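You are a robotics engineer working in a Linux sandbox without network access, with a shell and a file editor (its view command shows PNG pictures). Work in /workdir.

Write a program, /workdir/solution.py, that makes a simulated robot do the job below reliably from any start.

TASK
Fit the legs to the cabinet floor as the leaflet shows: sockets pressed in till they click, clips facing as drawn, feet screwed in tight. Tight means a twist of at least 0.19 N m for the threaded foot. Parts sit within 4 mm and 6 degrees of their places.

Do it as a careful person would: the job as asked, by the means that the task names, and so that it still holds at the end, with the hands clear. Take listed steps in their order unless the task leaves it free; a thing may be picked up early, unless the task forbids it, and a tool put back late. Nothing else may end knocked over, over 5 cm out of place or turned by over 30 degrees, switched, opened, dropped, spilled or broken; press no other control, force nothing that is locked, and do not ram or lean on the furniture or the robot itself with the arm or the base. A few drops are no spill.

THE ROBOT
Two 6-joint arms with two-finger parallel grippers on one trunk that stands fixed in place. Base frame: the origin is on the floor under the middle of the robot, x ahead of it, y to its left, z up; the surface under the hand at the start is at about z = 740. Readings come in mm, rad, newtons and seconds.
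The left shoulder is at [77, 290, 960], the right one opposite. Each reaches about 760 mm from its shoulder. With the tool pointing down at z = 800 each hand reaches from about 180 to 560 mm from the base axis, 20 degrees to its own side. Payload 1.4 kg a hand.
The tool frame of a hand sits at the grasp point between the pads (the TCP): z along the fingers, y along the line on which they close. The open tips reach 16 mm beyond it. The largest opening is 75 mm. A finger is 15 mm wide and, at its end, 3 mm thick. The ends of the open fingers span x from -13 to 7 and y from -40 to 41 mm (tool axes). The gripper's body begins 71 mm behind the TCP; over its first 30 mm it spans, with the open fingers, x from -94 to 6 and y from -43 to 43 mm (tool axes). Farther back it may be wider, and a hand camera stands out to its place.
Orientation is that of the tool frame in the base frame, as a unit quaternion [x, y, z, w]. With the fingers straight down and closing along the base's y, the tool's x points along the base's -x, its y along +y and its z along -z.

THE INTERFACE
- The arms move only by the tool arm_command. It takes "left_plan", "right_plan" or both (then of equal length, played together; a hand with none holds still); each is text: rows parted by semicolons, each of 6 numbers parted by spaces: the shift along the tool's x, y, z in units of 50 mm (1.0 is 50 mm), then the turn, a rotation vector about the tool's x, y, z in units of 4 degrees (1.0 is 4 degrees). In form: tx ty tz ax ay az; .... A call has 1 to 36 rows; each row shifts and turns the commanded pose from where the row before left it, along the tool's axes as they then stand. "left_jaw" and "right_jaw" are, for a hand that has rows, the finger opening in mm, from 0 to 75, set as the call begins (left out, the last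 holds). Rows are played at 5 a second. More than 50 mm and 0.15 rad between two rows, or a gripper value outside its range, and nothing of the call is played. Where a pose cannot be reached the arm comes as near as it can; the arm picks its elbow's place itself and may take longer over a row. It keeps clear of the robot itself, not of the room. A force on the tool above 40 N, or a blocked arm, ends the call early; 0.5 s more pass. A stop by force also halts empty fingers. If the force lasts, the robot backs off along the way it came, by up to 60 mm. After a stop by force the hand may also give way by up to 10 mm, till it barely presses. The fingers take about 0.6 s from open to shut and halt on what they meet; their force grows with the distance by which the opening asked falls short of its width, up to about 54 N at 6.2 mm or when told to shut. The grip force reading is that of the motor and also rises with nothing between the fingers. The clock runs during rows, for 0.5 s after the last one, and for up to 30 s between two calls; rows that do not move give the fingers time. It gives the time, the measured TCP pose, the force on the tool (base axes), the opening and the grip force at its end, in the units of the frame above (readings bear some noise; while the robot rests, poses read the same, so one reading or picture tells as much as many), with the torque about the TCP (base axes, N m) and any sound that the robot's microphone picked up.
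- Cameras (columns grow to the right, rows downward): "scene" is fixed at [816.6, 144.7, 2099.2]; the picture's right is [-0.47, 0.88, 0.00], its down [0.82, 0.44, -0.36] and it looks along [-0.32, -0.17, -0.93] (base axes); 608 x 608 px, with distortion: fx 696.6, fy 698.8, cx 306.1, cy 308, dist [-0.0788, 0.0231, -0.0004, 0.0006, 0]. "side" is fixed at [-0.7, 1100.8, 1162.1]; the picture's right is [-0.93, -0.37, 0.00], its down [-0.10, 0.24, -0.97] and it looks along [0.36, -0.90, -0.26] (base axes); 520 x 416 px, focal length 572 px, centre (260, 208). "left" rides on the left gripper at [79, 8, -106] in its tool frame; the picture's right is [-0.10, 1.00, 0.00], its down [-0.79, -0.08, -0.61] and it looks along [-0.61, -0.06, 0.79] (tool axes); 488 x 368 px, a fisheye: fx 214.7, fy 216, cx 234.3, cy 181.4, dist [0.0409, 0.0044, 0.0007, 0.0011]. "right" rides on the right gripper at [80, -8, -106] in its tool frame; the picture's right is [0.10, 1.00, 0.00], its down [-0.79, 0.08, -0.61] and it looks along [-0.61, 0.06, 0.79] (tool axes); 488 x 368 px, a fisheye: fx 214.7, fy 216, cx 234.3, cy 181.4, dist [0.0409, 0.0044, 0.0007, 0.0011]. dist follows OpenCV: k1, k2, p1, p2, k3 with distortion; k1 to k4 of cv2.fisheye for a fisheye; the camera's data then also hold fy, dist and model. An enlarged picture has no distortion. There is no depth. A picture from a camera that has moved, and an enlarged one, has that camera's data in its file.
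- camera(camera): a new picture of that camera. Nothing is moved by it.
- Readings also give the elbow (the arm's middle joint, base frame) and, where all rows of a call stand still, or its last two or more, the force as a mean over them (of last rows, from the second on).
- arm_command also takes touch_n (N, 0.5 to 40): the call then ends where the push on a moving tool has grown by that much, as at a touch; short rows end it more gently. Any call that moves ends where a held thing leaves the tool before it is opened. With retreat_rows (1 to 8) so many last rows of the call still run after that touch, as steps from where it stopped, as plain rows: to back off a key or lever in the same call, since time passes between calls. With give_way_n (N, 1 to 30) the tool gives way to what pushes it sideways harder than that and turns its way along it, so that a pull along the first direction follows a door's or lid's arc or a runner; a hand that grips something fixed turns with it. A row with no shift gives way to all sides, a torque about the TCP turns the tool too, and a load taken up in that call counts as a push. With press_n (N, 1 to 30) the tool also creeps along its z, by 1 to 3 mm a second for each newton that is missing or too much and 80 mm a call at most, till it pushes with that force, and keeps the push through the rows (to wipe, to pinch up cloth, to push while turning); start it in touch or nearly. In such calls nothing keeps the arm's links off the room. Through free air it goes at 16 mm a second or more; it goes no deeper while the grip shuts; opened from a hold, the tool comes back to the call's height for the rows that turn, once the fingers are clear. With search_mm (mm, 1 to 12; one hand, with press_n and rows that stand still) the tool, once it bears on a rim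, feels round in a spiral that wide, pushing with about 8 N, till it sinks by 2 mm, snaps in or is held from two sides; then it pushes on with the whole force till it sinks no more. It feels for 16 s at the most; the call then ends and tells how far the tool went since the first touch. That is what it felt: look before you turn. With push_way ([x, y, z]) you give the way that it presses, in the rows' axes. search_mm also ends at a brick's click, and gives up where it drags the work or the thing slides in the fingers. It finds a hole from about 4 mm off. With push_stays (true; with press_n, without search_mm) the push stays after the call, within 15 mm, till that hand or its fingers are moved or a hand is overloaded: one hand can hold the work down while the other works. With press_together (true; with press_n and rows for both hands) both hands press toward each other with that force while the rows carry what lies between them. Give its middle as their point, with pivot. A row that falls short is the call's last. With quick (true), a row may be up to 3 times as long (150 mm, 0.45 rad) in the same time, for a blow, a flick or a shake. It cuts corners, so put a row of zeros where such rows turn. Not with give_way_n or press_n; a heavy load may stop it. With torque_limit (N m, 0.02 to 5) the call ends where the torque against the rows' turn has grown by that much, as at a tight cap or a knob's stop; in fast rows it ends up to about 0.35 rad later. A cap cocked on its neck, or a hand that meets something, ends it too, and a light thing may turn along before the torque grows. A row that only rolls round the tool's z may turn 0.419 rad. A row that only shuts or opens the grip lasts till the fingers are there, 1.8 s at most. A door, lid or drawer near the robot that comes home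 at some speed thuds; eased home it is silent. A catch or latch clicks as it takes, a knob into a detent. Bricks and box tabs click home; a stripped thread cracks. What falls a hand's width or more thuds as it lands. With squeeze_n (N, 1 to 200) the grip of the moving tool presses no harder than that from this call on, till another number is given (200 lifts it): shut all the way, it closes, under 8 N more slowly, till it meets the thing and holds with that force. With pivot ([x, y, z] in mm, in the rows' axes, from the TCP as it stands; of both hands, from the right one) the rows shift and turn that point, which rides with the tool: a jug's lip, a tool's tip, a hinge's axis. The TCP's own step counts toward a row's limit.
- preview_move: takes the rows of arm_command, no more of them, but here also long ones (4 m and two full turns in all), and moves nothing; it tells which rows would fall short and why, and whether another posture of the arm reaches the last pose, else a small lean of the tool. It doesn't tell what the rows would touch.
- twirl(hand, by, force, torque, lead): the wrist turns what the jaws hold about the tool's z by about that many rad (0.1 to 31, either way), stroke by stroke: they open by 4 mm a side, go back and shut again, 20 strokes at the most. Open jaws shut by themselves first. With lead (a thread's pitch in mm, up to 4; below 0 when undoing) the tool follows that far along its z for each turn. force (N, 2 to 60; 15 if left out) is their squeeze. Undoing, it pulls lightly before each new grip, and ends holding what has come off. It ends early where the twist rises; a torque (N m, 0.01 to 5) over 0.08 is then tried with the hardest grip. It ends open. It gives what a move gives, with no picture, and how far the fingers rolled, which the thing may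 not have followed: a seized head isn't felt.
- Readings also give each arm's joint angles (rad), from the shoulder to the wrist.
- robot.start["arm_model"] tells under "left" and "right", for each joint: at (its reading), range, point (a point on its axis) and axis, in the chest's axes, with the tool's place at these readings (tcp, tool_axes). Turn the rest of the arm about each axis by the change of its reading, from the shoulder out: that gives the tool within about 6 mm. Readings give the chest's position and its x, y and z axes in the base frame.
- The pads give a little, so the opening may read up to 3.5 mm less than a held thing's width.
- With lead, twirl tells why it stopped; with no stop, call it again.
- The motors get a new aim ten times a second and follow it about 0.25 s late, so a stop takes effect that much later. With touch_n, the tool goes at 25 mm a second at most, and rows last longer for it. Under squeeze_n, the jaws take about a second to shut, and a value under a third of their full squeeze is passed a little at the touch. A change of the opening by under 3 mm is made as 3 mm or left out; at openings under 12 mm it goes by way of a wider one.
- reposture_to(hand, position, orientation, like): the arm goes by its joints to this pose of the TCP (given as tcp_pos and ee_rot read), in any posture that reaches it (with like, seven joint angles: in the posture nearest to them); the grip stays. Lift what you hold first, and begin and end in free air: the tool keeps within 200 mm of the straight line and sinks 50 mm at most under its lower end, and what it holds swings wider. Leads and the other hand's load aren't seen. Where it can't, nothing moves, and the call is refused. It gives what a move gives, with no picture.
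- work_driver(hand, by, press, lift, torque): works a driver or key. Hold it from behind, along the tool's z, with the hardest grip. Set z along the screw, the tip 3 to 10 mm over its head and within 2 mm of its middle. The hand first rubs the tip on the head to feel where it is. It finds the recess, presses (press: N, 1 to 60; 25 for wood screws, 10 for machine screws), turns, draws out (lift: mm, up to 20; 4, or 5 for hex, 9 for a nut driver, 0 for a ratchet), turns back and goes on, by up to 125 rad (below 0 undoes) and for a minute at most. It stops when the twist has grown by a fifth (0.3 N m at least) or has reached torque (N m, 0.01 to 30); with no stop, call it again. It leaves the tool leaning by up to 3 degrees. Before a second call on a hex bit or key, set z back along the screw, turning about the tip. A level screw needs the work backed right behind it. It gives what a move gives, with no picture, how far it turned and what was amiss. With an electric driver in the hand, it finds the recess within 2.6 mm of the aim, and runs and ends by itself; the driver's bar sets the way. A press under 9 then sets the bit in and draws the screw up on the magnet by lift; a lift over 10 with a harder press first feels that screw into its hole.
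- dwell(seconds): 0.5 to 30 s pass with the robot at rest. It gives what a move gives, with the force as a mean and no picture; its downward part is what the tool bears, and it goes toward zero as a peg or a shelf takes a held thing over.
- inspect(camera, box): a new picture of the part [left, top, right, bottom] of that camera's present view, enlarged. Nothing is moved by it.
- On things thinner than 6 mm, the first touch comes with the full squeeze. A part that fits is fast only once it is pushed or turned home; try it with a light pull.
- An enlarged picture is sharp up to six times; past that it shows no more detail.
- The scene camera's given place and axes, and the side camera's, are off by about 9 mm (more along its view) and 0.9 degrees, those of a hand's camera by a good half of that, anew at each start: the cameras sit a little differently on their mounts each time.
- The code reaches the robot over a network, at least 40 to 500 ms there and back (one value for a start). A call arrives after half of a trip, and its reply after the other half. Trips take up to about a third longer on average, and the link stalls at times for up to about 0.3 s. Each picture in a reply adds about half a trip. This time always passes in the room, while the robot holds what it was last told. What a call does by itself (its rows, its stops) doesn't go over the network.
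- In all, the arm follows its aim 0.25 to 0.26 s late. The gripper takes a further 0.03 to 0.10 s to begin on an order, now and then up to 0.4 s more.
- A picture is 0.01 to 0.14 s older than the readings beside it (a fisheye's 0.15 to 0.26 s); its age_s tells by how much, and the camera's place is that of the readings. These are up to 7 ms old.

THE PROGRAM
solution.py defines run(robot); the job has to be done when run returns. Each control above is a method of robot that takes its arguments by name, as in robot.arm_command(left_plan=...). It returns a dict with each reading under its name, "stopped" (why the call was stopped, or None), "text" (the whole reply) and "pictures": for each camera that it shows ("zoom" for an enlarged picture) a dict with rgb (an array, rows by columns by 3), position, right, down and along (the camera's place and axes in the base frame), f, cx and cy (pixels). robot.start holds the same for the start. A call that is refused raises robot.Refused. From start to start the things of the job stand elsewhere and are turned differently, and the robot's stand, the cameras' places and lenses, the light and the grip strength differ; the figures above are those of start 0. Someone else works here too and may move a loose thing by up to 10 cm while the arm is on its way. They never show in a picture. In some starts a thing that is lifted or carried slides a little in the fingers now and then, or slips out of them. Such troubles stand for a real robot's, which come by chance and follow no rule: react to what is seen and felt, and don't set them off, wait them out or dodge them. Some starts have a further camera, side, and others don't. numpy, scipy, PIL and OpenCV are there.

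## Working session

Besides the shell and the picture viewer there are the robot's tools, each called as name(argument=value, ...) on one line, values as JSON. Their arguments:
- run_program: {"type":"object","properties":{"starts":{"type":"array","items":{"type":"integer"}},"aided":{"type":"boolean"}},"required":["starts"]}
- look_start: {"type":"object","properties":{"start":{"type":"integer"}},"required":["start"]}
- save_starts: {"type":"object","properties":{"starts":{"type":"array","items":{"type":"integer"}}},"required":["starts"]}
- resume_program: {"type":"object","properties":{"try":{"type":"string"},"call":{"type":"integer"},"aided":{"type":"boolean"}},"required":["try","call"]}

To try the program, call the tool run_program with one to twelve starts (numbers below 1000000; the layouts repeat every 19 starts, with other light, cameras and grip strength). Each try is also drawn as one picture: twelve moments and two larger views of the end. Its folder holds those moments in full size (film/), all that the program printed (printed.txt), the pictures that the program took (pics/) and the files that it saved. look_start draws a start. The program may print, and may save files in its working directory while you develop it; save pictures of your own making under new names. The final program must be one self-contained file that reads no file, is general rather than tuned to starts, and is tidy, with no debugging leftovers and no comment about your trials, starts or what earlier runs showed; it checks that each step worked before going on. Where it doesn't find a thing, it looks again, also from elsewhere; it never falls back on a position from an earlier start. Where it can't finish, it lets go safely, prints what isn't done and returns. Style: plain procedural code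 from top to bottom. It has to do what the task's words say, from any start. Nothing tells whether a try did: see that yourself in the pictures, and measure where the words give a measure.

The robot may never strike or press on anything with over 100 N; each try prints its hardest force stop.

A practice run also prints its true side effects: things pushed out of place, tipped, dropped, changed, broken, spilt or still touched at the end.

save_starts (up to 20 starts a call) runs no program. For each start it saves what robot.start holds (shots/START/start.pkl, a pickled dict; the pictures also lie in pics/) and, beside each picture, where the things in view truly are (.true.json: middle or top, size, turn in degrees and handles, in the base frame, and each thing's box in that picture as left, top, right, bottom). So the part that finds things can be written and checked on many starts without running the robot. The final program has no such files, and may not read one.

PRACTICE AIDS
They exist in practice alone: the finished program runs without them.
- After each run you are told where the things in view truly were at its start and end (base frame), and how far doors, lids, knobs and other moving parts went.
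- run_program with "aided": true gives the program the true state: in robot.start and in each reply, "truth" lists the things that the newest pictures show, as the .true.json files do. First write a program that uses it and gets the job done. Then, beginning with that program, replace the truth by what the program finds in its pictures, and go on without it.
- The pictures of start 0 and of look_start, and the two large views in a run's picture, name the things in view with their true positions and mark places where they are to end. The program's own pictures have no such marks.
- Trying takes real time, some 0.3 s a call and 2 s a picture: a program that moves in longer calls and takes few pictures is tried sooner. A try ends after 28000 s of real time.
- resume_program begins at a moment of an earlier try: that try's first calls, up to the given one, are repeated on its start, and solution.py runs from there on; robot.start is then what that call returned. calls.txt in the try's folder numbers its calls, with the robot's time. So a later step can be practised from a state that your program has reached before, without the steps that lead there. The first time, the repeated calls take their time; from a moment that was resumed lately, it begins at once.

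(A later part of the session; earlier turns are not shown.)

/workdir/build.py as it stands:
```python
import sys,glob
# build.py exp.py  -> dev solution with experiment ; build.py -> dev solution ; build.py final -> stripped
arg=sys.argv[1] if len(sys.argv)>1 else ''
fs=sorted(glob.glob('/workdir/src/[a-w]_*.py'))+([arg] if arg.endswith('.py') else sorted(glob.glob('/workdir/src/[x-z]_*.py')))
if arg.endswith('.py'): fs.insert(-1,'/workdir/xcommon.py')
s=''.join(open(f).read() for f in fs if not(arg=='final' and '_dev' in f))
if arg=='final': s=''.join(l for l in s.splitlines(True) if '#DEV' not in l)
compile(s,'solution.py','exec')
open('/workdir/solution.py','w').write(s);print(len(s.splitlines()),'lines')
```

```bash
cd /workdir && cat dev.json && ls && cat exp.py && wc -l src/*.py
```

```text
{"until":99,"tmax":5000}
an1.py
an10.py
an11.py
an12.py
an13.py
an14.py
an15.py
an16.py
an17.py
an18.py
an19.py
an2.py
an20.py
an21.py
an22.py
an23.py
an24.py
an25.py
an26.py
an27.py
an28.py
an29.py
an3.py
an30.py
an31.py
an32.py
an33.py
an34.py
an35.py
an36.py
an37.py
an38.py
an39.py
an4.py
an40.py
an41.py
an42.py
an43.py
an44.py
an45.py
an46.py
an47.py
an48.py
an49.py
an5.py
an50.py
an51.py
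an52.py
an53.py
an54.py
an55.py
an56.py
an57.py
an6.py
an7.py
an8.py
an9.py
build.py
cal.pkl
cl.py
ct.py
cu.py
dev.bak
dev.json
dev.py
ed.py
exp.py
exp_batch.py
exp_calib.py
exp_common.py
exp_old.py
exp_rub044.py
fl.py
kv.py
lg.sh
mem.log
mem.py
mont.py
o_clips_048.py
o_clips_052.py
o_clips_face047.py
o_clips_sweep049.py
old_locate.py
pics
rb.py
runs
seg.sh
shots
so.py
solution.py
src
src_old_ctx10
src_old_ctx11
src_old_ctx2
src_old_ctx3
src_old_ctx4
src_old_ctx5
src_old_ctx6
src_old_ctx7
src_old_ctx8
src_old_ctx9
start0
sv.py
t1.py
t2.py
t3.py
t4.py
t5.py
t6.py
t7.py
tight.py
tr.py
v
x1.py
x10.py
x11.py
x12.py
x2.py
x3.py
x4.py
x5.py
x6.py
x7.py
x8.py
x9.py
xcommon.py
xl.sh
def rel(hole):
    r=DEV['robot'];r.camera(camera='scene')
    near={t['name'].split()[-1]:t for t in r.truth if np.hypot(*(np.array(t['centre'])-DEV['centre'])[:2]-hole)<40}
    if not all(k in near for k in('foot','tube','socket')): return 'unseen'
    f,t,s=near['foot'],near['tube'],near['socket']
    a=t['yaw']-f['yaw'];DEV['rel']=DEV.get('rel',0)+(a-DEV.get('a',a)+180)%360-180;DEV['a']=a;DEV['sock']=s
    return 'rel %d tilt %s sock %s %d'%(DEV['rel'],t['tilt'],s['tilt'],s['foot_top_z'][0]-759)
real_work=work
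def work(arms,parts):
    global open_steps
    start=DEV['seed']=int(os.getcwd().split('start')[-1].split('_')[0].split('/')[0])
    h=HOLES[1] if start in(159,187,163,156) else HOLES[0]
    mine=[s for s in JOB if s[1]==h and s[0]!='clip']
    open_steps=lambda parts:[s for s in mine if not any(p.get('step')==s for p in parts)]
    DEV['arms']=arms
    real_work(arms,parts)
def tighten(arm,parts,hole):
    rng=np.random.default_rng(DEV['seed'])
    poses=plan_strokes([arm],parts,hole,4)[1]
    P=hardest_push(arm,joints_for(arm,poses))
    inward=unit(np.r_[moved(arm['stand'],arm['chain']['point'][0])[:2]-hole,0])
    ways={'in':inward,'out':-inward,'cw':np.cross(UP,inward),'ccw':-np.cross(UP,inward)}
    log('SETUP push %.0f pitch %.0f'%(P,np.degrees(np.arccos(min(1,-poses[0][2,2])))),rel(hole))
    def stroke(tag,ps,way,lean,side,push,top,step):
        straight(arm,ps[0],step=44,wait=2);grip_foot(arm)
        Q=joints_for(arm,leaning(hole,way,lean)@ps)
        r=play(arm,Q[:1],step=10 if lean else 30,push=side*way-push*UP);t0=twist_on(arm,r);note=''
        if arm['aim'] is None: note='LEANSTOP'
        else:
            r=play(arm,Q[1:] if step<=44 else Q[2::2],step=step,push=side*way-top*UP)
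            note=(r['stopped'] or '')[28:60] or ('letoff' if arm['aim'] is None else '')
        F=r[arm['hand']+'_wrist_force']
        log(tag,'lean',lean,'side',side,'tw %.2f %.2f Fz %.0f'%(t0,twist_on(arm,r),F[2]),rel(hole),note)
        if arm['aim'] is not None: play(arm,[joints_for(arm,ps[-1])],step=30,push=-0.65*min(top,P)*UP)
        relieve(arm);stay(arm,1,75)
    cells=[(w,s,p) for w in ways for s in(25,44,130) for p in((0,1) if P<29 else(0,))]
    for k in rng.permutation(len(cells)*2):
        if DEV['robot'].n>900 or os.path.exists('/workdir/STOP'): raise KeyboardInterrupt
        w,speed,pulse=cells[k%len(cells)]
        try:
            base=DEV['rel'];log('LADDER',w,speed,pulse,'base',base)
            for lean,side in((0,0),(5.3,0),(5.3,2),(5.3,4),(5.3,6)):
                stroke(' RUNG',poses,ways[w],lean,side,0.95*P,33 if pulse else 0.95*P,speed)
                if DEV['sock']['tilt']>2: break
            log(' FREE',rel(hole))
            if DEV['sock']['tilt']>0 or DEV['sock']['foot_top_z'][0]>759:
                straight(arm,poses[2],step=44,wait=2);grip_foot(arm);arm['clicked']=False;bear_down(arm,raised(poses[2],-2));stay(arm,1,75);log(' PRESSED',rel(hole))
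            for j in range(4):
                stroke(' UNDO',poses[::-1],ways[('cw','in','ccw','out')[j]],5.3,4+j,0.95*P,max(33,0.95*P),130)
                if DEV['rel']<-3: break
            for j in range(2):
                stroke(' BASE',poses,inward,0,0,min(18,0.85*P),min(18,0.85*P),44)
                if DEV['rel']>-4: break
            flush_views()
        except RuntimeError as e:
            log('SETBACK',e);relieve(arm);stay(arm,2,75);straight(arm,raised(true_pose(arm),40),step=20,wait=2);follow_floor(DEV['arms'],parts);come_to_foot(DEV['arms'],arm,parts,poses[0])
    raise KeyboardInterrupt
   102 src/a_kin.py
    56 src/b_cam.py
    32 src/b_dev.py
   131 src/c_fit.py
   108 src/d_shapes.py
    49 src/e_locate.py
    83 src/f_arm.py
   100 src/g_move.py
    69 src/h_look.py
   199 src/i_find.py
   204 src/j_plan.py
    73 src/k_travel.py
   109 src/l_survey.py
   217 src/m_handle.py
   113 src/n_screw.py
   242 src/o_clips.py
   109 src/y_run.py
    50 src/z_dev.py
  2046 total
```

```bash
cd /workdir && cat src/n_screw.py
```

```text
GRIP_Z = 888.0
RUN_DOWN = 1150.0

def leaning(hole, way, by):
    """The move that leans a leg by so many degrees this way, about its root."""
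    root = frame(p=[*hole, SEAT["tube"] + 11])
    return root @ frame(turn(np.radians(by) * np.cross(UP, way))) @ np.linalg.inv(root)

def plan_strokes(arms, parts, hole, most=16):
    """The arm, and the hand's poses in at most so many steps of 10 degrees, for the best clockwise stroke on a foot."""
    best = (-np.inf, None, None)
    headings = np.arange(180, -181, -10)
    for arm in arms:
        solids = obstacles(arm, parts, [p for p in parts if p.get("hole") == hole and p["kind"] in ("tube", "foot")])
        for pitch in range(0, 46, 5):
            poses = pointing([*hole, GRIP_Z], headings, pitch)
            Q = joints_for(arm, raised(poses[:, None], np.array([-6, 40])))
            ok = (leeway(arm["chain"], Q).min(1) > 0.12) & (room_for(arm, Q[:, 0], hand_skin(75), solids) > 7)
            first = 0
            for i in range(len(ok)):
                if not ok[i]:
                    first = i + 1
                elif i > first and np.abs(Q[i, 0] - Q[i - 1, 0]).max() > 0.6:
                    first = i
                first = max(first, i - most)
                if i - first < 4:
                    continue
                merit = i - first - pitch / 4 - 0.2 * abs(Q[(first + i) // 2, 0, 5]) + (arm["side"] * hole[1] > 0) * 3
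                if merit > best[0]:
                    best = (merit, arm, poses[first:i + 1])
    check(best[1], "no hand can turn a foot")
    return best[1:]

def twist_on(arm, reply):
    """The twist that the fingers bear about their own length."""
    return -float(np.array(reply[arm["hand"] + "_torque"]) @ skeleton(arm["chain"], arm["q"])[0][:3, 2])

def grip_foot(arm):
    stay(arm, 1, 0, squeeze_n=200)
    check(abs(arm["width"] - 55) < 4, "a foot isn't rightly between the fingers")

def hardest_push(arm, Q):
    """The push straight down, in N, at which the soft joints have given so far that the arm would soon count as blocked."""
    give = np.sum(forward(arm["chain"], Q)[1][:, 2] ** 2 / STIFFNESS, 1).max() / 1000
    return min(36, 112 / give)

def tighten(arm, parts, hole):
    """Twists a seated foot tight. Its tube would spin along, so it is pressed down and leant against its socket's wall.

    The less the arm can press down, the more it pushes aside; both together would pry the socket out.
    """
    poses = plan_strokes([arm], parts, hole, 4)[1]
    push = hardest_push(arm, joints_for(arm, poses))
    openings = [-p["goal"][:3, 0] for p in parts if p.get("hole") == hole and p["kind"] == "clip"]
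    way = unit(sum(openings) if openings else np.r_[moved(arm["stand"], arm["chain"]["point"][0])[:2] - hole, 0])
    Q, twists = joints_for(arm, leaning(hole, way, 5.3) @ poses), []
    for _ in range(8):
        most = (40 - push) / 4.5
        force = min(1.2 * len(twists), most) * way - push * UP
        straight(arm, poses[0], step=44, wait=2)
        grip_foot(arm)
        play(arm, Q[:1], step=10, push=force)
        rep(arm, "lean")  #DEV
        if arm["aim"] is not None:
            twists.append(twist_on(arm, play(arm, Q[1:], step=25, push=force)))
            rep(arm, " tight %.1f %.0f %.2f" % (force @ way, push, twists[-1]))  #DEV
            leg_state(hole, "twisted")  #DEV
        if arm["aim"] is None:
            push *= 0.9
        else:
            play(arm, [joints_for(arm, poses[-1])], step=15, push=-0.65 * push * UP)
        relieve(arm)
        stay(arm, 1, 75)
        if len(twists) > 1 and (twists[-1] > 0.44 or 1.2 * len(twists) > most + 1.1 and max(twists) > 0.27):
            break
    check(max(twists, default=0) > 0.24, "a foot isn't felt to be tight")

def come_to_foot(arms, arm, parts, pose):
    park(arms, parts, arm)
    travel(arm, parts, joints_for(arm, raised(pose, 40)), 3, 75)
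    look(arm, parts)
    settle(arm, raised(pose, 34), within=2)
    check(sink(arm, pose, 3) < 12, "the fingers met something beside a foot")

def screw(arms, parts, foot):
    """Runs a foot down in strokes and tightens it."""
    hole = foot["hole"]
    arm, poses = plan_strokes(arms, parts, hole)
    log("strokes", hole, arm["hand"], len(poses), "pitch %.0f" % np.degrees(np.arccos(min(1, -poses[0][2, 2]))))  #DEV
    come_to_foot(arms, arm, parts, poses[0])
    Q = joints_for(arm, poses)
    at, push = 0, min(18, 0.85 * hardest_push(arm, Q))
    while foot.setdefault("turned", 0) < RUN_DOWN:
        go(arm, Q[at::-1], step=44, wait=1)
        grip_foot(arm)
        reply = play(arm, Q[[0, *range(min(len(Q), int((RUN_DOWN - foot["turned"]) / 10) + 2))]], step=44, wait=1, push=-push * UP)
        push *= 0.85 if arm["aim"] is None else 1
        check(push > 8, "a foot can't be turned")
        at = np.abs(Q - (arm["q"] if arm["aim"] is None else arm["goal"])).max(1).argmin()
        foot["turned"] += 10 * at
        rep(arm, "turn %.2f" % twist_on(arm, reply))  #DEV
        leg_state(hole, "turn")  #DEV
        relieve(arm)
        stay(arm, 1, 75)
    half = len(Q) // 2
    go(arm, Q[np.linspace(at, half, abs(at - half) + 1).astype(int)], step=44)
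    foot["turned"] -= 300
    tighten(arm, parts, hole)
    straight(arm, raised(true_pose(arm), 40), step=20, wait=2)
    foot["T"] = raised(foot["T"], -13)
    foot["tight"] = True
    leg_state(hole, "tight")  #DEV
```

```bash
cd /workdir && python3 build.py && rm -f STOP && ls -la solution.py
```

```text
2046 lines
-rw-r--r-- 1 agent agent 113581 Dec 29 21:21 solution.py
```

run_program(starts=[165,168,164,152,154,170,159,187,163,156], aided=true)

```text
start 165: the program ran to its end; ended at 1368 s after 978 calls; force stops 0; side effects: none; picture: runs/057_start165/film.png
truly, at the start (base frame, mm): leg tube middle [528.0, 157.0, 804.0], turned -90.0 degrees; leg tube middle [537.0, -416.0, 804.0], turned -24.0 degrees; leg tube middle [594.0, 157.0, 804.0], turned -90.0 degrees; leg tube middle [594.0, -367.0, 804.0], turned -90.0 degrees; kickboard clip middle [355.0, 272.0, 759.0], turned 99.0 degrees; kickboard clip middle [352.0, -465.0, 759.0], turned -92.0 degrees; kickboard clip middle [426.0, 310.0, 759.0], turned -141.0 degrees; kickboard clip middle [435.0, -466.0, 759.0], turned -84.0 degrees; leg socket middle [354.0, 180.0, 772.0], turned -1.0 degrees; threaded foot middle [590.0, 312.0, 774.0], turned 173.0 degrees; leg socket middle [365.0, -377.0, 772.0], turned -90.0 degrees; threaded foot middle [524.0, -483.0, 774.0], turned 1.0 degrees; leg socket middle [454.0, 185.0, 772.0], turned -171.0 degrees; threaded foot middle [605.0, 240.0, 774.0], turned -90.0 degrees; leg socket middle [450.0, -377.0, 772.0], turned -90.0 degrees; threaded foot middle [605.0, -450.0, 774.0], turned -90.0 degrees
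truly, at the end (base frame, mm): leg tube middle [571.0, 56.0, 827.0], turned 117.0 degrees; leg tube middle [537.0, -416.0, 804.0], turned -24.0 degrees; leg tube middle [594.0, 157.0, 804.0], turned -90.0 degrees; leg tube middle [594.0, -367.0, 804.0], turned -90.0 degrees; kickboard clip middle [355.0, 272.0, 759.0], turned 99.0 degrees; kickboard clip middle [352.0, -465.0, 759.0], turned -92.0 degrees; kickboard clip middle [426.0, 310.0, 759.0], turned -141.0 degrees; kickboard clip middle [435.0, -466.0, 759.0], turned -84.0 degrees; leg socket middle [354.0, 180.0, 772.0], turned -1.0 degrees; threaded foot middle [571.0, 56.0, 871.0], turned 62.0 degrees; leg socket middle [365.0, -377.0, 772.0], turned -90.0 degrees; threaded foot middle [524.0, -483.0, 774.0], turned 1.0 degrees; leg socket middle [570.0, 55.0, 780.0], turned 176.0 degrees; threaded foot middle [605.0, 240.0, 774.0], turned -90.0 degrees; leg socket middle [450.0, -377.0, 772.0], turned -90.0 degrees; threaded foot middle [605.0, -450.0, 774.0], turned -90.0 degrees
stopped early

start 168: the program ran to its end; ended at 1452 s after 976 calls; force stops 0; side effects: none; picture: runs/057_start168/film.png
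truly, at the start (base frame, mm): leg tube middle [528.0, 307.0, 804.0], turned -90.0 degrees; leg tube middle [528.0, -217.0, 804.0], turned -90.0 degrees; leg tube middle [594.0, 307.0, 804.0], turned -90.0 degrees; leg tube middle [594.0, -217.0, 804.0], turned -90.0 degrees; kickboard clip middle [359.0, 456.0, 759.0], turned -173.0 degrees; kickboard clip middle [352.0, -315.0, 759.0], turned -92.0 degrees; kickboard clip middle [597.0, 468.0, 759.0], turned -116.0 degrees; kickboard clip middle [435.0, -316.0, 759.0], turned -84.0 degrees; leg socket middle [370.0, 331.0, 772.0], turned -131.0 degrees; threaded foot middle [475.0, 417.0, 774.0], turned -175.0 degrees; leg socket middle [365.0, -227.0, 772.0], turned -90.0 degrees; threaded foot middle [522.0, -300.0, 774.0], turned -90.0 degrees; leg socket middle [450.0, 317.0, 772.0], turned -90.0 degrees; threaded foot middle [605.0, 390.0, 774.0], turned -90.0 degrees; leg socket middle [450.0, -227.0, 772.0], turned -90.0 degrees; threaded foot middle [605.0, -300.0, 774.0], turned -90.0 degrees
truly, at the end (base frame, mm): leg tube middle [572.0, 205.0, 826.0], turned -160.0 degrees; leg tube middle [528.0, -217.0, 804.0], turned -90.0 degrees; leg tube middle [594.0, 307.0, 804.0], turned -90.0 degrees; leg tube middle [594.0, -217.0, 804.0], turned -90.0 degrees; kickboard clip middle [360.0, 456.0, 759.0], turned -173.0 degrees; kickboard clip middle [352.0, -315.0, 759.0], turned -92.0 degrees; kickboard clip middle [597.0, 467.0, 759.0], turned -116.0 degrees; kickboard clip middle [435.0, -317.0, 759.0], turned -84.0 degrees; leg socket middle [572.0, 204.0, 779.0], turned 100.0 degrees; threaded foot middle [572.0, 205.0, 871.0], turned 131.0 degrees; leg socket middle [365.0, -227.0, 772.0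], turned -90.0 degrees; threaded foot middle [522.0, -300.0, 774.0], turned -90.0 degrees; leg socket middle [450.0, 317.0, 772.0], turned -90.0 degrees; threaded foot middle [605.0, 390.0, 774.0], turned -90.0 degrees; leg socket middle [450.0, -227.0, 772.0], turned -90.0 degrees; threaded foot middle [605.0, -300.0, 774.0], turned -90.0 degrees
stopped early

start 164: the program ran to its end; ended at 1380 s after 919 calls; force stops 0; side effects: none; picture: runs/057_start164/film.png
truly, at the start (base frame, mm): leg tube middle [364.0, 353.0, 804.0], turned 29.0 degrees; leg tube middle [528.0, -317.0, 804.0], turned -90.0 degrees; leg tube middle [594.0, 207.0, 804.0], turned -90.0 degrees; leg tube middle [594.0, -317.0, 804.0], turned -90.0 degrees; kickboard clip middle [504.0, 363.0, 759.0], turned -93.0 degrees; kickboard clip middle [352.0, -415.0, 759.0], turned -92.0 degrees; kickboard clip middle [435.0, 304.0, 759.0], turned -88.0 degrees; kickboard clip middle [435.0, -416.0, 759.0], turned -84.0 degrees; leg socket middle [351.0, 211.0, 772.0], turned 81.0 degrees; threaded foot middle [522.0, 290.0, 774.0], turned -90.0 degrees; leg socket middle [365.0, -327.0, 772.0], turned -90.0 degrees; threaded foot middle [522.0, -400.0, 774.0], turned -90.0 degrees; leg socket middle [450.0, 217.0, 772.0], turned -90.0 degrees; threaded foot middle [651.0, 303.0, 760.0], turned 53.0 degrees; leg socket middle [450.0, -327.0, 772.0], turned -90.0 degrees; threaded foot middle [605.0, -400.0, 774.0], turned -90.0 degrees
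truly, at the end (base frame, mm): leg tube middle [573.0, 105.0, 827.0], turned -151.0 degrees; leg tube middle [528.0, -317.0, 804.0], turned -90.0 degrees; leg tube middle [595.0, 207.0, 804.0], turned -90.0 degrees; leg tube middle [594.0, -317.0, 804.0], turned -90.0 degrees; kickboard clip middle [505.0, 363.0, 759.0], turned -93.0 degrees; kickboard clip middle [352.0, -415.0, 759.0], turned -92.0 degrees; kickboard clip middle [436.0, 304.0, 759.0], turned -88.0 degrees; kickboard clip middle [435.0, -416.0, 759.0], turned -84.0 degrees; leg socket middle [352.0, 211.0, 772.0], turned 81.0 degrees; threaded foot middle [573.0, 105.0, 871.0], turned 93.0 degrees; leg socket middle [365.0, -327.0, 772.0], turned -90.0 degrees; threaded foot middle [522.0, -400.0, 774.0], turned -90.0 degrees; leg socket middle [573.0, 104.0, 780.0], turned -103.0 degrees; threaded foot middle [651.0, 303.0, 760.0], turned 53.0 degrees; leg socket middle [450.0, -327.0, 772.0], turned -90.0 degrees; threaded foot middle [605.0, -400.0, 774.0], turned -90.0 degrees
stopped early

start 152: the program ran to its end; ended at 1596 s after 969 calls; force stops 0; side effects: none; picture: runs/057_start152/film.png
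truly, at the start (base frame, mm): leg tube middle [478.0, 157.0, 804.0], turned -90.0 degrees; leg tube middle [478.0, -367.0, 804.0], turned -90.0 degrees; leg tube middle [544.0, 157.0, 804.0], turned -90.0 degrees; leg tube middle [544.0, -367.0, 804.0], turned -90.0 degrees; kickboard clip middle [291.0, 235.0, 759.0], turned 98.0 degrees; kickboard clip middle [302.0, -465.0, 759.0], turned -92.0 degrees; kickboard clip middle [397.0, 316.0, 759.0], turned 53.0 degrees; kickboard clip middle [385.0, -466.0, 759.0], turned -84.0 degrees; leg socket middle [315.0, 167.0, 772.0], turned -90.0 degrees; threaded foot middle [472.0, 240.0, 774.0], turned -90.0 degrees; leg socket middle [315.0, -377.0, 772.0], turned -90.0 degrees; threaded foot middle [472.0, -450.0, 774.0], turned -90.0 degrees; leg socket middle [400.0, 167.0, 772.0], turned -90.0 degrees; threaded foot middle [557.0, 286.0, 774.0], turned -153.0 degrees; leg socket middle [400.0, -377.0, 772.0], turned -90.0 degrees; threaded foot middle [555.0, -450.0, 774.0], turned -90.0 degrees
truly, at the end (base frame, mm): leg tube middle [523.0, 54.0, 826.0], turned -16.0 degrees; leg tube middle [478.0, -367.0, 804.0], turned -90.0 degrees; leg tube middle [545.0, 157.0, 804.0], turned -90.0 degrees; leg tube middle [544.0, -367.0, 804.0], turned -90.0 degrees; kickboard clip middle [291.0, 235.0, 759.0], turned 98.0 degrees; kickboard clip middle [302.0, -465.0, 759.0], turned -92.0 degrees; kickboard clip middle [398.0, 316.0, 759.0], turned 53.0 degrees; kickboard clip middle [385.0, -467.0, 759.0], turned -84.0 degrees; leg socket middle [523.0, 54.0, 780.0], turned 172.0 degrees; threaded foot middle [523.0, 54.0, 871.0], turned -4.0 degrees; leg socket middle [315.0, -377.0, 772.0], turned -90.0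 degrees; threaded foot middle [472.0, -450.0, 774.0], turned -90.0 degrees; leg socket middle [401.0, 167.0, 772.0], turned -90.0 degrees; threaded foot middle [558.0, 286.0, 774.0], turned -153.0 degrees; leg socket middle [400.0, -377.0, 772.0], turned -90.0 degrees; threaded foot middle [555.0, -450.0, 774.0], turned -90.0 degrees
Setback: a socket isn't seen where it was
stopped early

start 154: the program ran to its end; ended at 1535 s after 906 calls; force stops 0; side effects: none; picture: runs/057_start154/film.png
truly, at the start (base frame, mm): leg tube middle [289.0, 279.0, 804.0], turned -124.0 degrees; leg tube middle [428.0, -417.0, 804.0], turned -90.0 degrees; leg tube middle [494.0, 107.0, 804.0], turned -90.0 degrees; leg tube middle [494.0, -417.0, 804.0], turned -90.0 degrees; kickboard clip middle [252.0, 206.0, 759.0], turned -96.0 degrees; kickboard clip middle [252.0, -515.0, 759.0], turned -92.0 degrees; kickboard clip middle [335.0, 204.0, 759.0], turned -88.0 degrees; kickboard clip middle [335.0, -516.0, 759.0], turned -84.0 degrees; leg socket middle [243.0, 133.0, 772.0], turned 88.0 degrees; threaded foot middle [413.0, 270.0, 774.0], turned -76.0 degrees; leg socket middle [265.0, -427.0, 772.0], turned -90.0 degrees; threaded foot middle [422.0, -500.0, 774.0], turned -90.0 degrees; leg socket middle [350.0, 117.0, 772.0], turned -90.0 degrees; threaded foot middle [452.0, 178.0, 774.0], turned 64.0 degrees; leg socket middle [350.0, -427.0, 772.0], turned -90.0 degrees; threaded foot middle [505.0, -500.0, 774.0], turned -90.0 degrees
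truly, at the end (base frame, mm): leg tube middle [564.0, -193.0, 762.0], turned 178.0 degrees; leg tube middle [428.0, -417.0, 804.0], turned -90.0 degrees; leg tube middle [494.0, 107.0, 804.0], turned -90.0 degrees; leg tube middle [494.0, -417.0, 804.0], turned -90.0 degrees; kickboard clip middle [252.0, 207.0, 759.0], turned -96.0 degrees; kickboard clip middle [252.0, -514.0, 759.0], turned -92.0 degrees; kickboard clip middle [335.0, 205.0, 759.0], turned -88.0 degrees; kickboard clip middle [335.0, -516.0, 759.0], turned -84.0 degrees; leg socket middle [469.0, 6.0, 780.0], turned -163.0 degrees; threaded foot middle [455.0, 258.0, 772.0], turned -36.0 degrees; leg socket middle [265.0, -427.0, 772.0], turned -90.0 degrees; threaded foot middle [422.0, -500.0, 774.0], turned -90.0 degrees; leg socket middle [340.0, 134.0, 772.0], turned -101.0 degrees; threaded foot middle [555.0, -236.0, 767.0], turned -14.0 degrees; leg socket middle [350.0, -427.0, 772.0], turned -90.0 degrees; threaded foot middle [505.0, -500.0, 774.0], turned -90.0 degrees
Setback: a foot isn't rightly between the fingers
stopped early

start 170: the program ran to its end; ended at 1471 s after 901 calls; force stops 0; side effects: none; picture: runs/057_start170/film.png
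truly, at the start (base frame, mm): leg tube middle [377.0, 402.0, 804.0], turned -174.0 degrees; leg tube middle [378.0, -267.0, 804.0], turned -90.0 degrees; leg tube middle [444.0, 257.0, 804.0], turned -90.0 degrees; leg tube middle [444.0, -267.0, 804.0], turned -90.0 degrees; kickboard clip middle [202.0, 356.0, 759.0], turned -96.0 degrees; kickboard clip middle [202.0, -365.0, 759.0], turned -92.0 degrees; kickboard clip middle [300.0, 416.0, 759.0], turned 11.0 degrees; kickboard clip middle [275.0, -361.0, 759.0], turned 118.0 degrees; leg socket middle [215.0, 267.0, 772.0], turned -90.0 degrees; threaded foot middle [280.0, 349.0, 774.0], turned 90.0 degrees; leg socket middle [208.0, -284.0, 772.0], turned -170.0 degrees; threaded foot middle [375.0, -382.0, 774.0], turned -6.0 degrees; leg socket middle [330.0, 252.0, 773.0], turned 178.0 degrees; threaded foot middle [447.0, 392.0, 774.0], turned -111.0 degrees; leg socket middle [300.0, -277.0, 772.0], turned -90.0 degrees; threaded foot middle [455.0, -350.0, 774.0], turned -90.0 degrees
truly, at the end (base frame, mm): leg tube middle [423.0, 157.0, 826.0], turned -48.0 degrees; leg tube middle [378.0, -267.0, 804.0], turned -90.0 degrees; leg tube middle [445.0, 257.0, 804.0], turned -90.0 degrees; leg tube middle [444.0, -267.0, 804.0], turned -90.0 degrees; kickboard clip middle [203.0, 357.0, 759.0], turned -96.0 degrees; kickboard clip middle [203.0, -364.0, 759.0], turned -92.0 degrees; kickboard clip middle [301.0, 417.0, 759.0], turned 11.0 degrees; kickboard clip middle [276.0, -361.0, 759.0], turned 118.0 degrees; leg socket middle [216.0, 267.0, 772.0], turned -90.0 degrees; threaded foot middle [423.0, 157.0, 871.0], turned -144.0 degrees; leg socket middle [208.0, -284.0, 772.0], turned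 -170.0 degrees; threaded foot middle [375.0, -382.0, 774.0], turned -6.0 degrees; leg socket middle [423.0, 157.0, 779.0], turned 146.0 degrees; threaded foot middle [448.0, 392.0, 774.0], turned -111.0 degrees; leg socket middle [300.0, -277.0, 772.0], turned -90.0 degrees; threaded foot middle [455.0, -350.0, 774.0], turned -90.0 degrees
stopped early

start 159: the program ran to its end; ended at 1521 s after 909 calls; force stops 0; side effects: none; picture: runs/057_start159/film.png
truly, at the start (base frame, mm): leg tube middle [477.0, 371.0, 804.0], turned 103.0 degrees; leg tube middle [528.0, -317.0, 804.0], turned -90.0 degrees; leg tube middle [594.0, 207.0, 804.0], turned -90.0 degrees; leg tube middle [594.0, -317.0, 804.0], turned -90.0 degrees; kickboard clip middle [376.0, 283.0, 759.0], turned -76.0 degrees; kickboard clip middle [344.0, -404.0, 759.0], turned 143.0 degrees; kickboard clip middle [550.0, 373.0, 759.0], turned 78.0 degrees; kickboard clip middle [435.0, -416.0, 759.0], turned -84.0 degrees; leg socket middle [377.0, 207.0, 772.0], turned 100.0 degrees; threaded foot middle [404.0, 369.0, 774.0], turned 158.0 degrees; leg socket middle [365.0, -327.0, 772.0], turned -90.0 degrees; threaded foot middle [522.0, -400.0, 774.0], turned -90.0 degrees; leg socket middle [450.0, 217.0, 772.0], turned -90.0 degrees; threaded foot middle [728.0, 370.0, 762.0], turned -125.0 degrees; leg socket middle [450.0, -315.0, 772.0], turned -21.0 degrees; threaded foot middle [605.0, -400.0, 774.0], turned -90.0 degrees
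truly, at the end (base frame, mm): leg tube middle [478.0, 371.0, 804.0], turned 103.0 degrees; leg tube middle [577.0, -215.0, 826.0], turned -73.0 degrees; leg tube middle [595.0, 207.0, 804.0], turned -90.0 degrees; leg tube middle [596.0, -317.0, 804.0], turned -90.0 degrees; kickboard clip middle [377.0, 283.0, 759.0], turned -76.0 degrees; kickboard clip middle [345.0, -404.0, 759.0], turned 143.0 degrees; kickboard clip middle [551.0, 373.0, 759.0], turned 78.0 degrees; kickboard clip middle [437.0, -416.0, 759.0], turned -84.0 degrees; leg socket middle [378.0, 207.0, 772.0], turned 100.0 degrees; threaded foot middle [405.0, 369.0, 774.0], turned 158.0 degrees; leg socket middle [577.0, -214.0, 779.0], turned -65.0 degrees; threaded foot middle [577.0, -215.0, 871.0], turned -41.0 degrees; leg socket middle [451.0, 217.0, 772.0], turned -90.0 degrees; threaded foot middle [728.0, 370.0, 762.0], turned -125.0 degrees; leg socket middle [452.0, -315.0, 772.0], turned -21.0 degrees; threaded foot middle [607.0, -400.0, 774.0], turned -90.0 degrees
stopped early

start 187: the program ran to its end; ended at 1284 s after 921 calls; force stops 0; side effects: none; picture: runs/057_start187/film.png
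truly, at the start (base frame, mm): leg tube middle [528.0, 307.0, 804.0], turned -90.0 degrees; leg tube middle [528.0, -217.0, 804.0], turned -90.0 degrees; leg tube middle [594.0, 307.0, 804.0], turned -90.0 degrees; leg tube middle [594.0, -217.0, 804.0], turned -90.0 degrees; kickboard clip middle [359.0, 456.0, 759.0], turned -173.0 degrees; kickboard clip middle [352.0, -315.0, 759.0], turned -92.0 degrees; kickboard clip middle [597.0, 468.0, 759.0], turned -116.0 degrees; kickboard clip middle [435.0, -316.0, 759.0], turned -84.0 degrees; leg socket middle [370.0, 331.0, 772.0], turned -131.0 degrees; threaded foot middle [475.0, 417.0, 774.0], turned -175.0 degrees; leg socket middle [365.0, -227.0, 772.0], turned -90.0 degrees; threaded foot middle [522.0, -300.0, 774.0], turned -90.0 degrees; leg socket middle [450.0, 317.0, 772.0], turned -90.0 degrees; threaded foot middle [605.0, 390.0, 774.0], turned -90.0 degrees; leg socket middle [450.0, -227.0, 772.0], turned -90.0 degrees; threaded foot middle [605.0, -300.0, 774.0], turned -90.0 degrees
truly, at the end (base frame, mm): leg tube middle [529.0, 307.0, 804.0], turned -90.0 degrees; leg tube middle [573.0, -113.0, 827.0], turned 176.0 degrees; leg tube middle [595.0, 307.0, 804.0], turned -90.0 degrees; leg tube middle [595.0, -217.0, 804.0], turned -90.0 degrees; kickboard clip middle [360.0, 456.0, 759.0], turned -173.0 degrees; kickboard clip middle [353.0, -314.0, 759.0], turned -92.0 degrees; kickboard clip middle [597.0, 468.0, 759.0], turned -116.0 degrees; kickboard clip middle [436.0, -316.0, 759.0], turned -84.0 degrees; leg socket middle [371.0, 331.0, 772.0], turned -131.0 degrees; threaded foot middle [476.0, 417.0, 774.0], turned -175.0 degrees; leg socket middle [573.0, -114.0, 780.0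], turned -78.0 degrees; threaded foot middle [574.0, -113.0, 871.0], turned -173.0 degrees; leg socket middle [451.0, 317.0, 772.0], turned -90.0 degrees; threaded foot middle [606.0, 390.0, 774.0], turned -90.0 degrees; leg socket middle [451.0, -227.0, 772.0], turned -90.0 degrees; threaded foot middle [606.0, -300.0, 774.0], turned -90.0 degrees
stopped early

start 163: the program ran to its end; ended at 1386 s after 907 calls; force stops 0; side effects: none; picture: runs/057_start163/film.png
truly, at the start (base frame, mm): leg tube middle [390.0, 419.0, 804.0], turned -97.0 degrees; leg tube middle [478.0, -217.0, 804.0], turned -90.0 degrees; leg tube middle [479.0, 307.0, 804.0], turned 141.0 degrees; leg tube middle [544.0, -217.0, 804.0], turned -90.0 degrees; kickboard clip middle [331.0, 466.0, 759.0], turned 173.0 degrees; kickboard clip middle [302.0, -315.0, 759.0], turned -92.0 degrees; kickboard clip middle [485.0, 470.0, 759.0], turned 70.0 degrees; kickboard clip middle [367.0, -311.0, 759.0], turned -7.0 degrees; leg socket middle [315.0, 317.0, 772.0], turned -90.0 degrees; threaded foot middle [560.0, 472.0, 774.0], turned 86.0 degrees; leg socket middle [315.0, -227.0, 772.0], turned -90.0 degrees; threaded foot middle [472.0, -300.0, 774.0], turned -90.0 degrees; leg socket middle [400.0, 317.0, 772.0], turned -90.0 degrees; threaded foot middle [555.0, 390.0, 774.0], turned -90.0 degrees; leg socket middle [400.0, -227.0, 772.0], turned -90.0 degrees; threaded foot middle [555.0, -300.0, 774.0], turned -90.0 degrees
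truly, at the end (base frame, mm): leg tube middle [391.0, 419.0, 804.0], turned -97.0 degrees; leg tube middle [436.0, -119.0, 792.0], turned -119.0 degrees; leg tube middle [479.0, 307.0, 804.0], turned 141.0 degrees; leg tube middle [545.0, -217.0, 804.0], turned -90.0 degrees; kickboard clip middle [331.0, 466.0, 759.0], turned 173.0 degrees; kickboard clip middle [303.0, -315.0, 759.0], turned -92.0 degrees; kickboard clip middle [486.0, 470.0, 759.0], turned 70.0 degrees; kickboard clip middle [368.0, -311.0, 759.0], turned -6.0 degrees; leg socket middle [316.0, 317.0, 772.0], turned -90.0 degrees; threaded foot middle [561.0, 472.0, 774.0], turned 86.0 degrees; leg socket middle [523.0, -115.0, 780.0], turned 18.0 degrees; threaded foot middle [393.0, -127.0, 796.0], turned -109.0 degrees; leg socket middle [401.0, 317.0, 772.0], turned -90.0 degrees; threaded foot middle [556.0, 390.0, 774.0], turned -90.0 degrees; leg socket middle [401.0, -227.0, 772.0], turned -90.0 degrees; threaded foot middle [556.0, -300.0, 774.0], turned -90.0 degrees
stopped early

start 156: the program ran to its end; ended at 1009 s after 647 calls; force stops 0; side effects: none; picture: runs/057_start156/film.png
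truly, at the start (base frame, mm): leg tube middle [262.0, 380.0, 804.0], turned -79.0 degrees; leg tube middle [428.0, -217.0, 804.0], turned -90.0 degrees; leg tube middle [491.0, 353.0, 804.0], turned 104.0 degrees; leg tube middle [494.0, -217.0, 804.0], turned -90.0 degrees; kickboard clip middle [429.0, 469.0, 759.0], turned 176.0 degrees; kickboard clip middle [252.0, -315.0, 759.0], turned -92.0 degrees; kickboard clip middle [339.0, 428.0, 759.0], turned 160.0 degrees; kickboard clip middle [335.0, -316.0, 759.0], turned -84.0 degrees; leg socket middle [265.0, 317.0, 772.0], turned -90.0 degrees; threaded foot middle [422.0, 390.0, 774.0], turned -90.0 degrees; leg socket middle [265.0, -227.0, 772.0], turned -90.0 degrees; threaded foot middle [422.0, -300.0, 774.0], turned -90.0 degrees; leg socket middle [350.0, 317.0, 772.0], turned -90.0 degrees; threaded foot middle [553.0, 444.0, 760.0], turned -69.0 degrees; leg socket middle [350.0, -227.0, 772.0], turned -90.0 degrees; threaded foot middle [505.0, -300.0, 774.0], turned -90.0 degrees
truly, at the end (base frame, mm): leg tube middle [262.0, 380.0, 804.0], turned -79.0 degrees; leg tube middle [565.0, -54.0, 762.0], turned -16.0 degrees; leg tube middle [491.0, 353.0, 804.0], turned 104.0 degrees; leg tube middle [494.0, -217.0, 804.0], turned -90.0 degrees; kickboard clip middle [429.0, 469.0, 759.0], turned 176.0 degrees; kickboard clip middle [253.0, -315.0, 759.0], turned -92.0 degrees; kickboard clip middle [339.0, 428.0, 759.0], turned 160.0 degrees; kickboard clip middle [336.0, -316.0, 759.0], turned -84.0 degrees; leg socket middle [265.0, 317.0, 772.0], turned -90.0 degrees; threaded foot middle [422.0, 390.0, 774.0], turned -90.0 degrees; leg socket middle [472.0, -114.0, 779.0], turned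 -6.0 degrees; threaded foot middle [573.0, -10.0, 766.0], turned -14.0 degrees; leg socket middle [350.0, 317.0, 772.0], turned -90.0 degrees; threaded foot middle [553.0, 444.0, 760.0], turned -69.0 degrees; leg socket middle [350.0, -227.0, 772.0], turned -90.0 degrees; threaded foot middle [505.0, -300.0, 774.0], turned -90.0 degrees
stopped early
```

```bash
cd /workdir && ls runs | tail -12 && ls runs/057_start165 && grep -c . runs/057_start*/printed.txt && sed -n 1,60p runs/057_start165/printed.txt | cut -c1-150
```

```text
055_start49
056_start49
057_start152
057_start154
057_start156
057_start159
057_start163
057_start164
057_start165
057_start168
057_start170
057_start187
calls.txt
ck114.pkl
ck143.pkl
ck44.pkl
ck88.pkl
film
film.png
log.txt
pics
printed.txt
solution.py
views
w114.pkl
w143.pkl
w44.pkl
w88.pkl
runs/057_start152/printed.txt:2
runs/057_start154/printed.txt:2
runs/057_start156/printed.txt:1
runs/057_start159/printed.txt:1
runs/057_start163/printed.txt:1
runs/057_start164/printed.txt:1
runs/057_start165/printed.txt:1
runs/057_start168/printed.txt:1
runs/057_start170/printed.txt:1
runs/057_start187/printed.txt:1
stopped early
```

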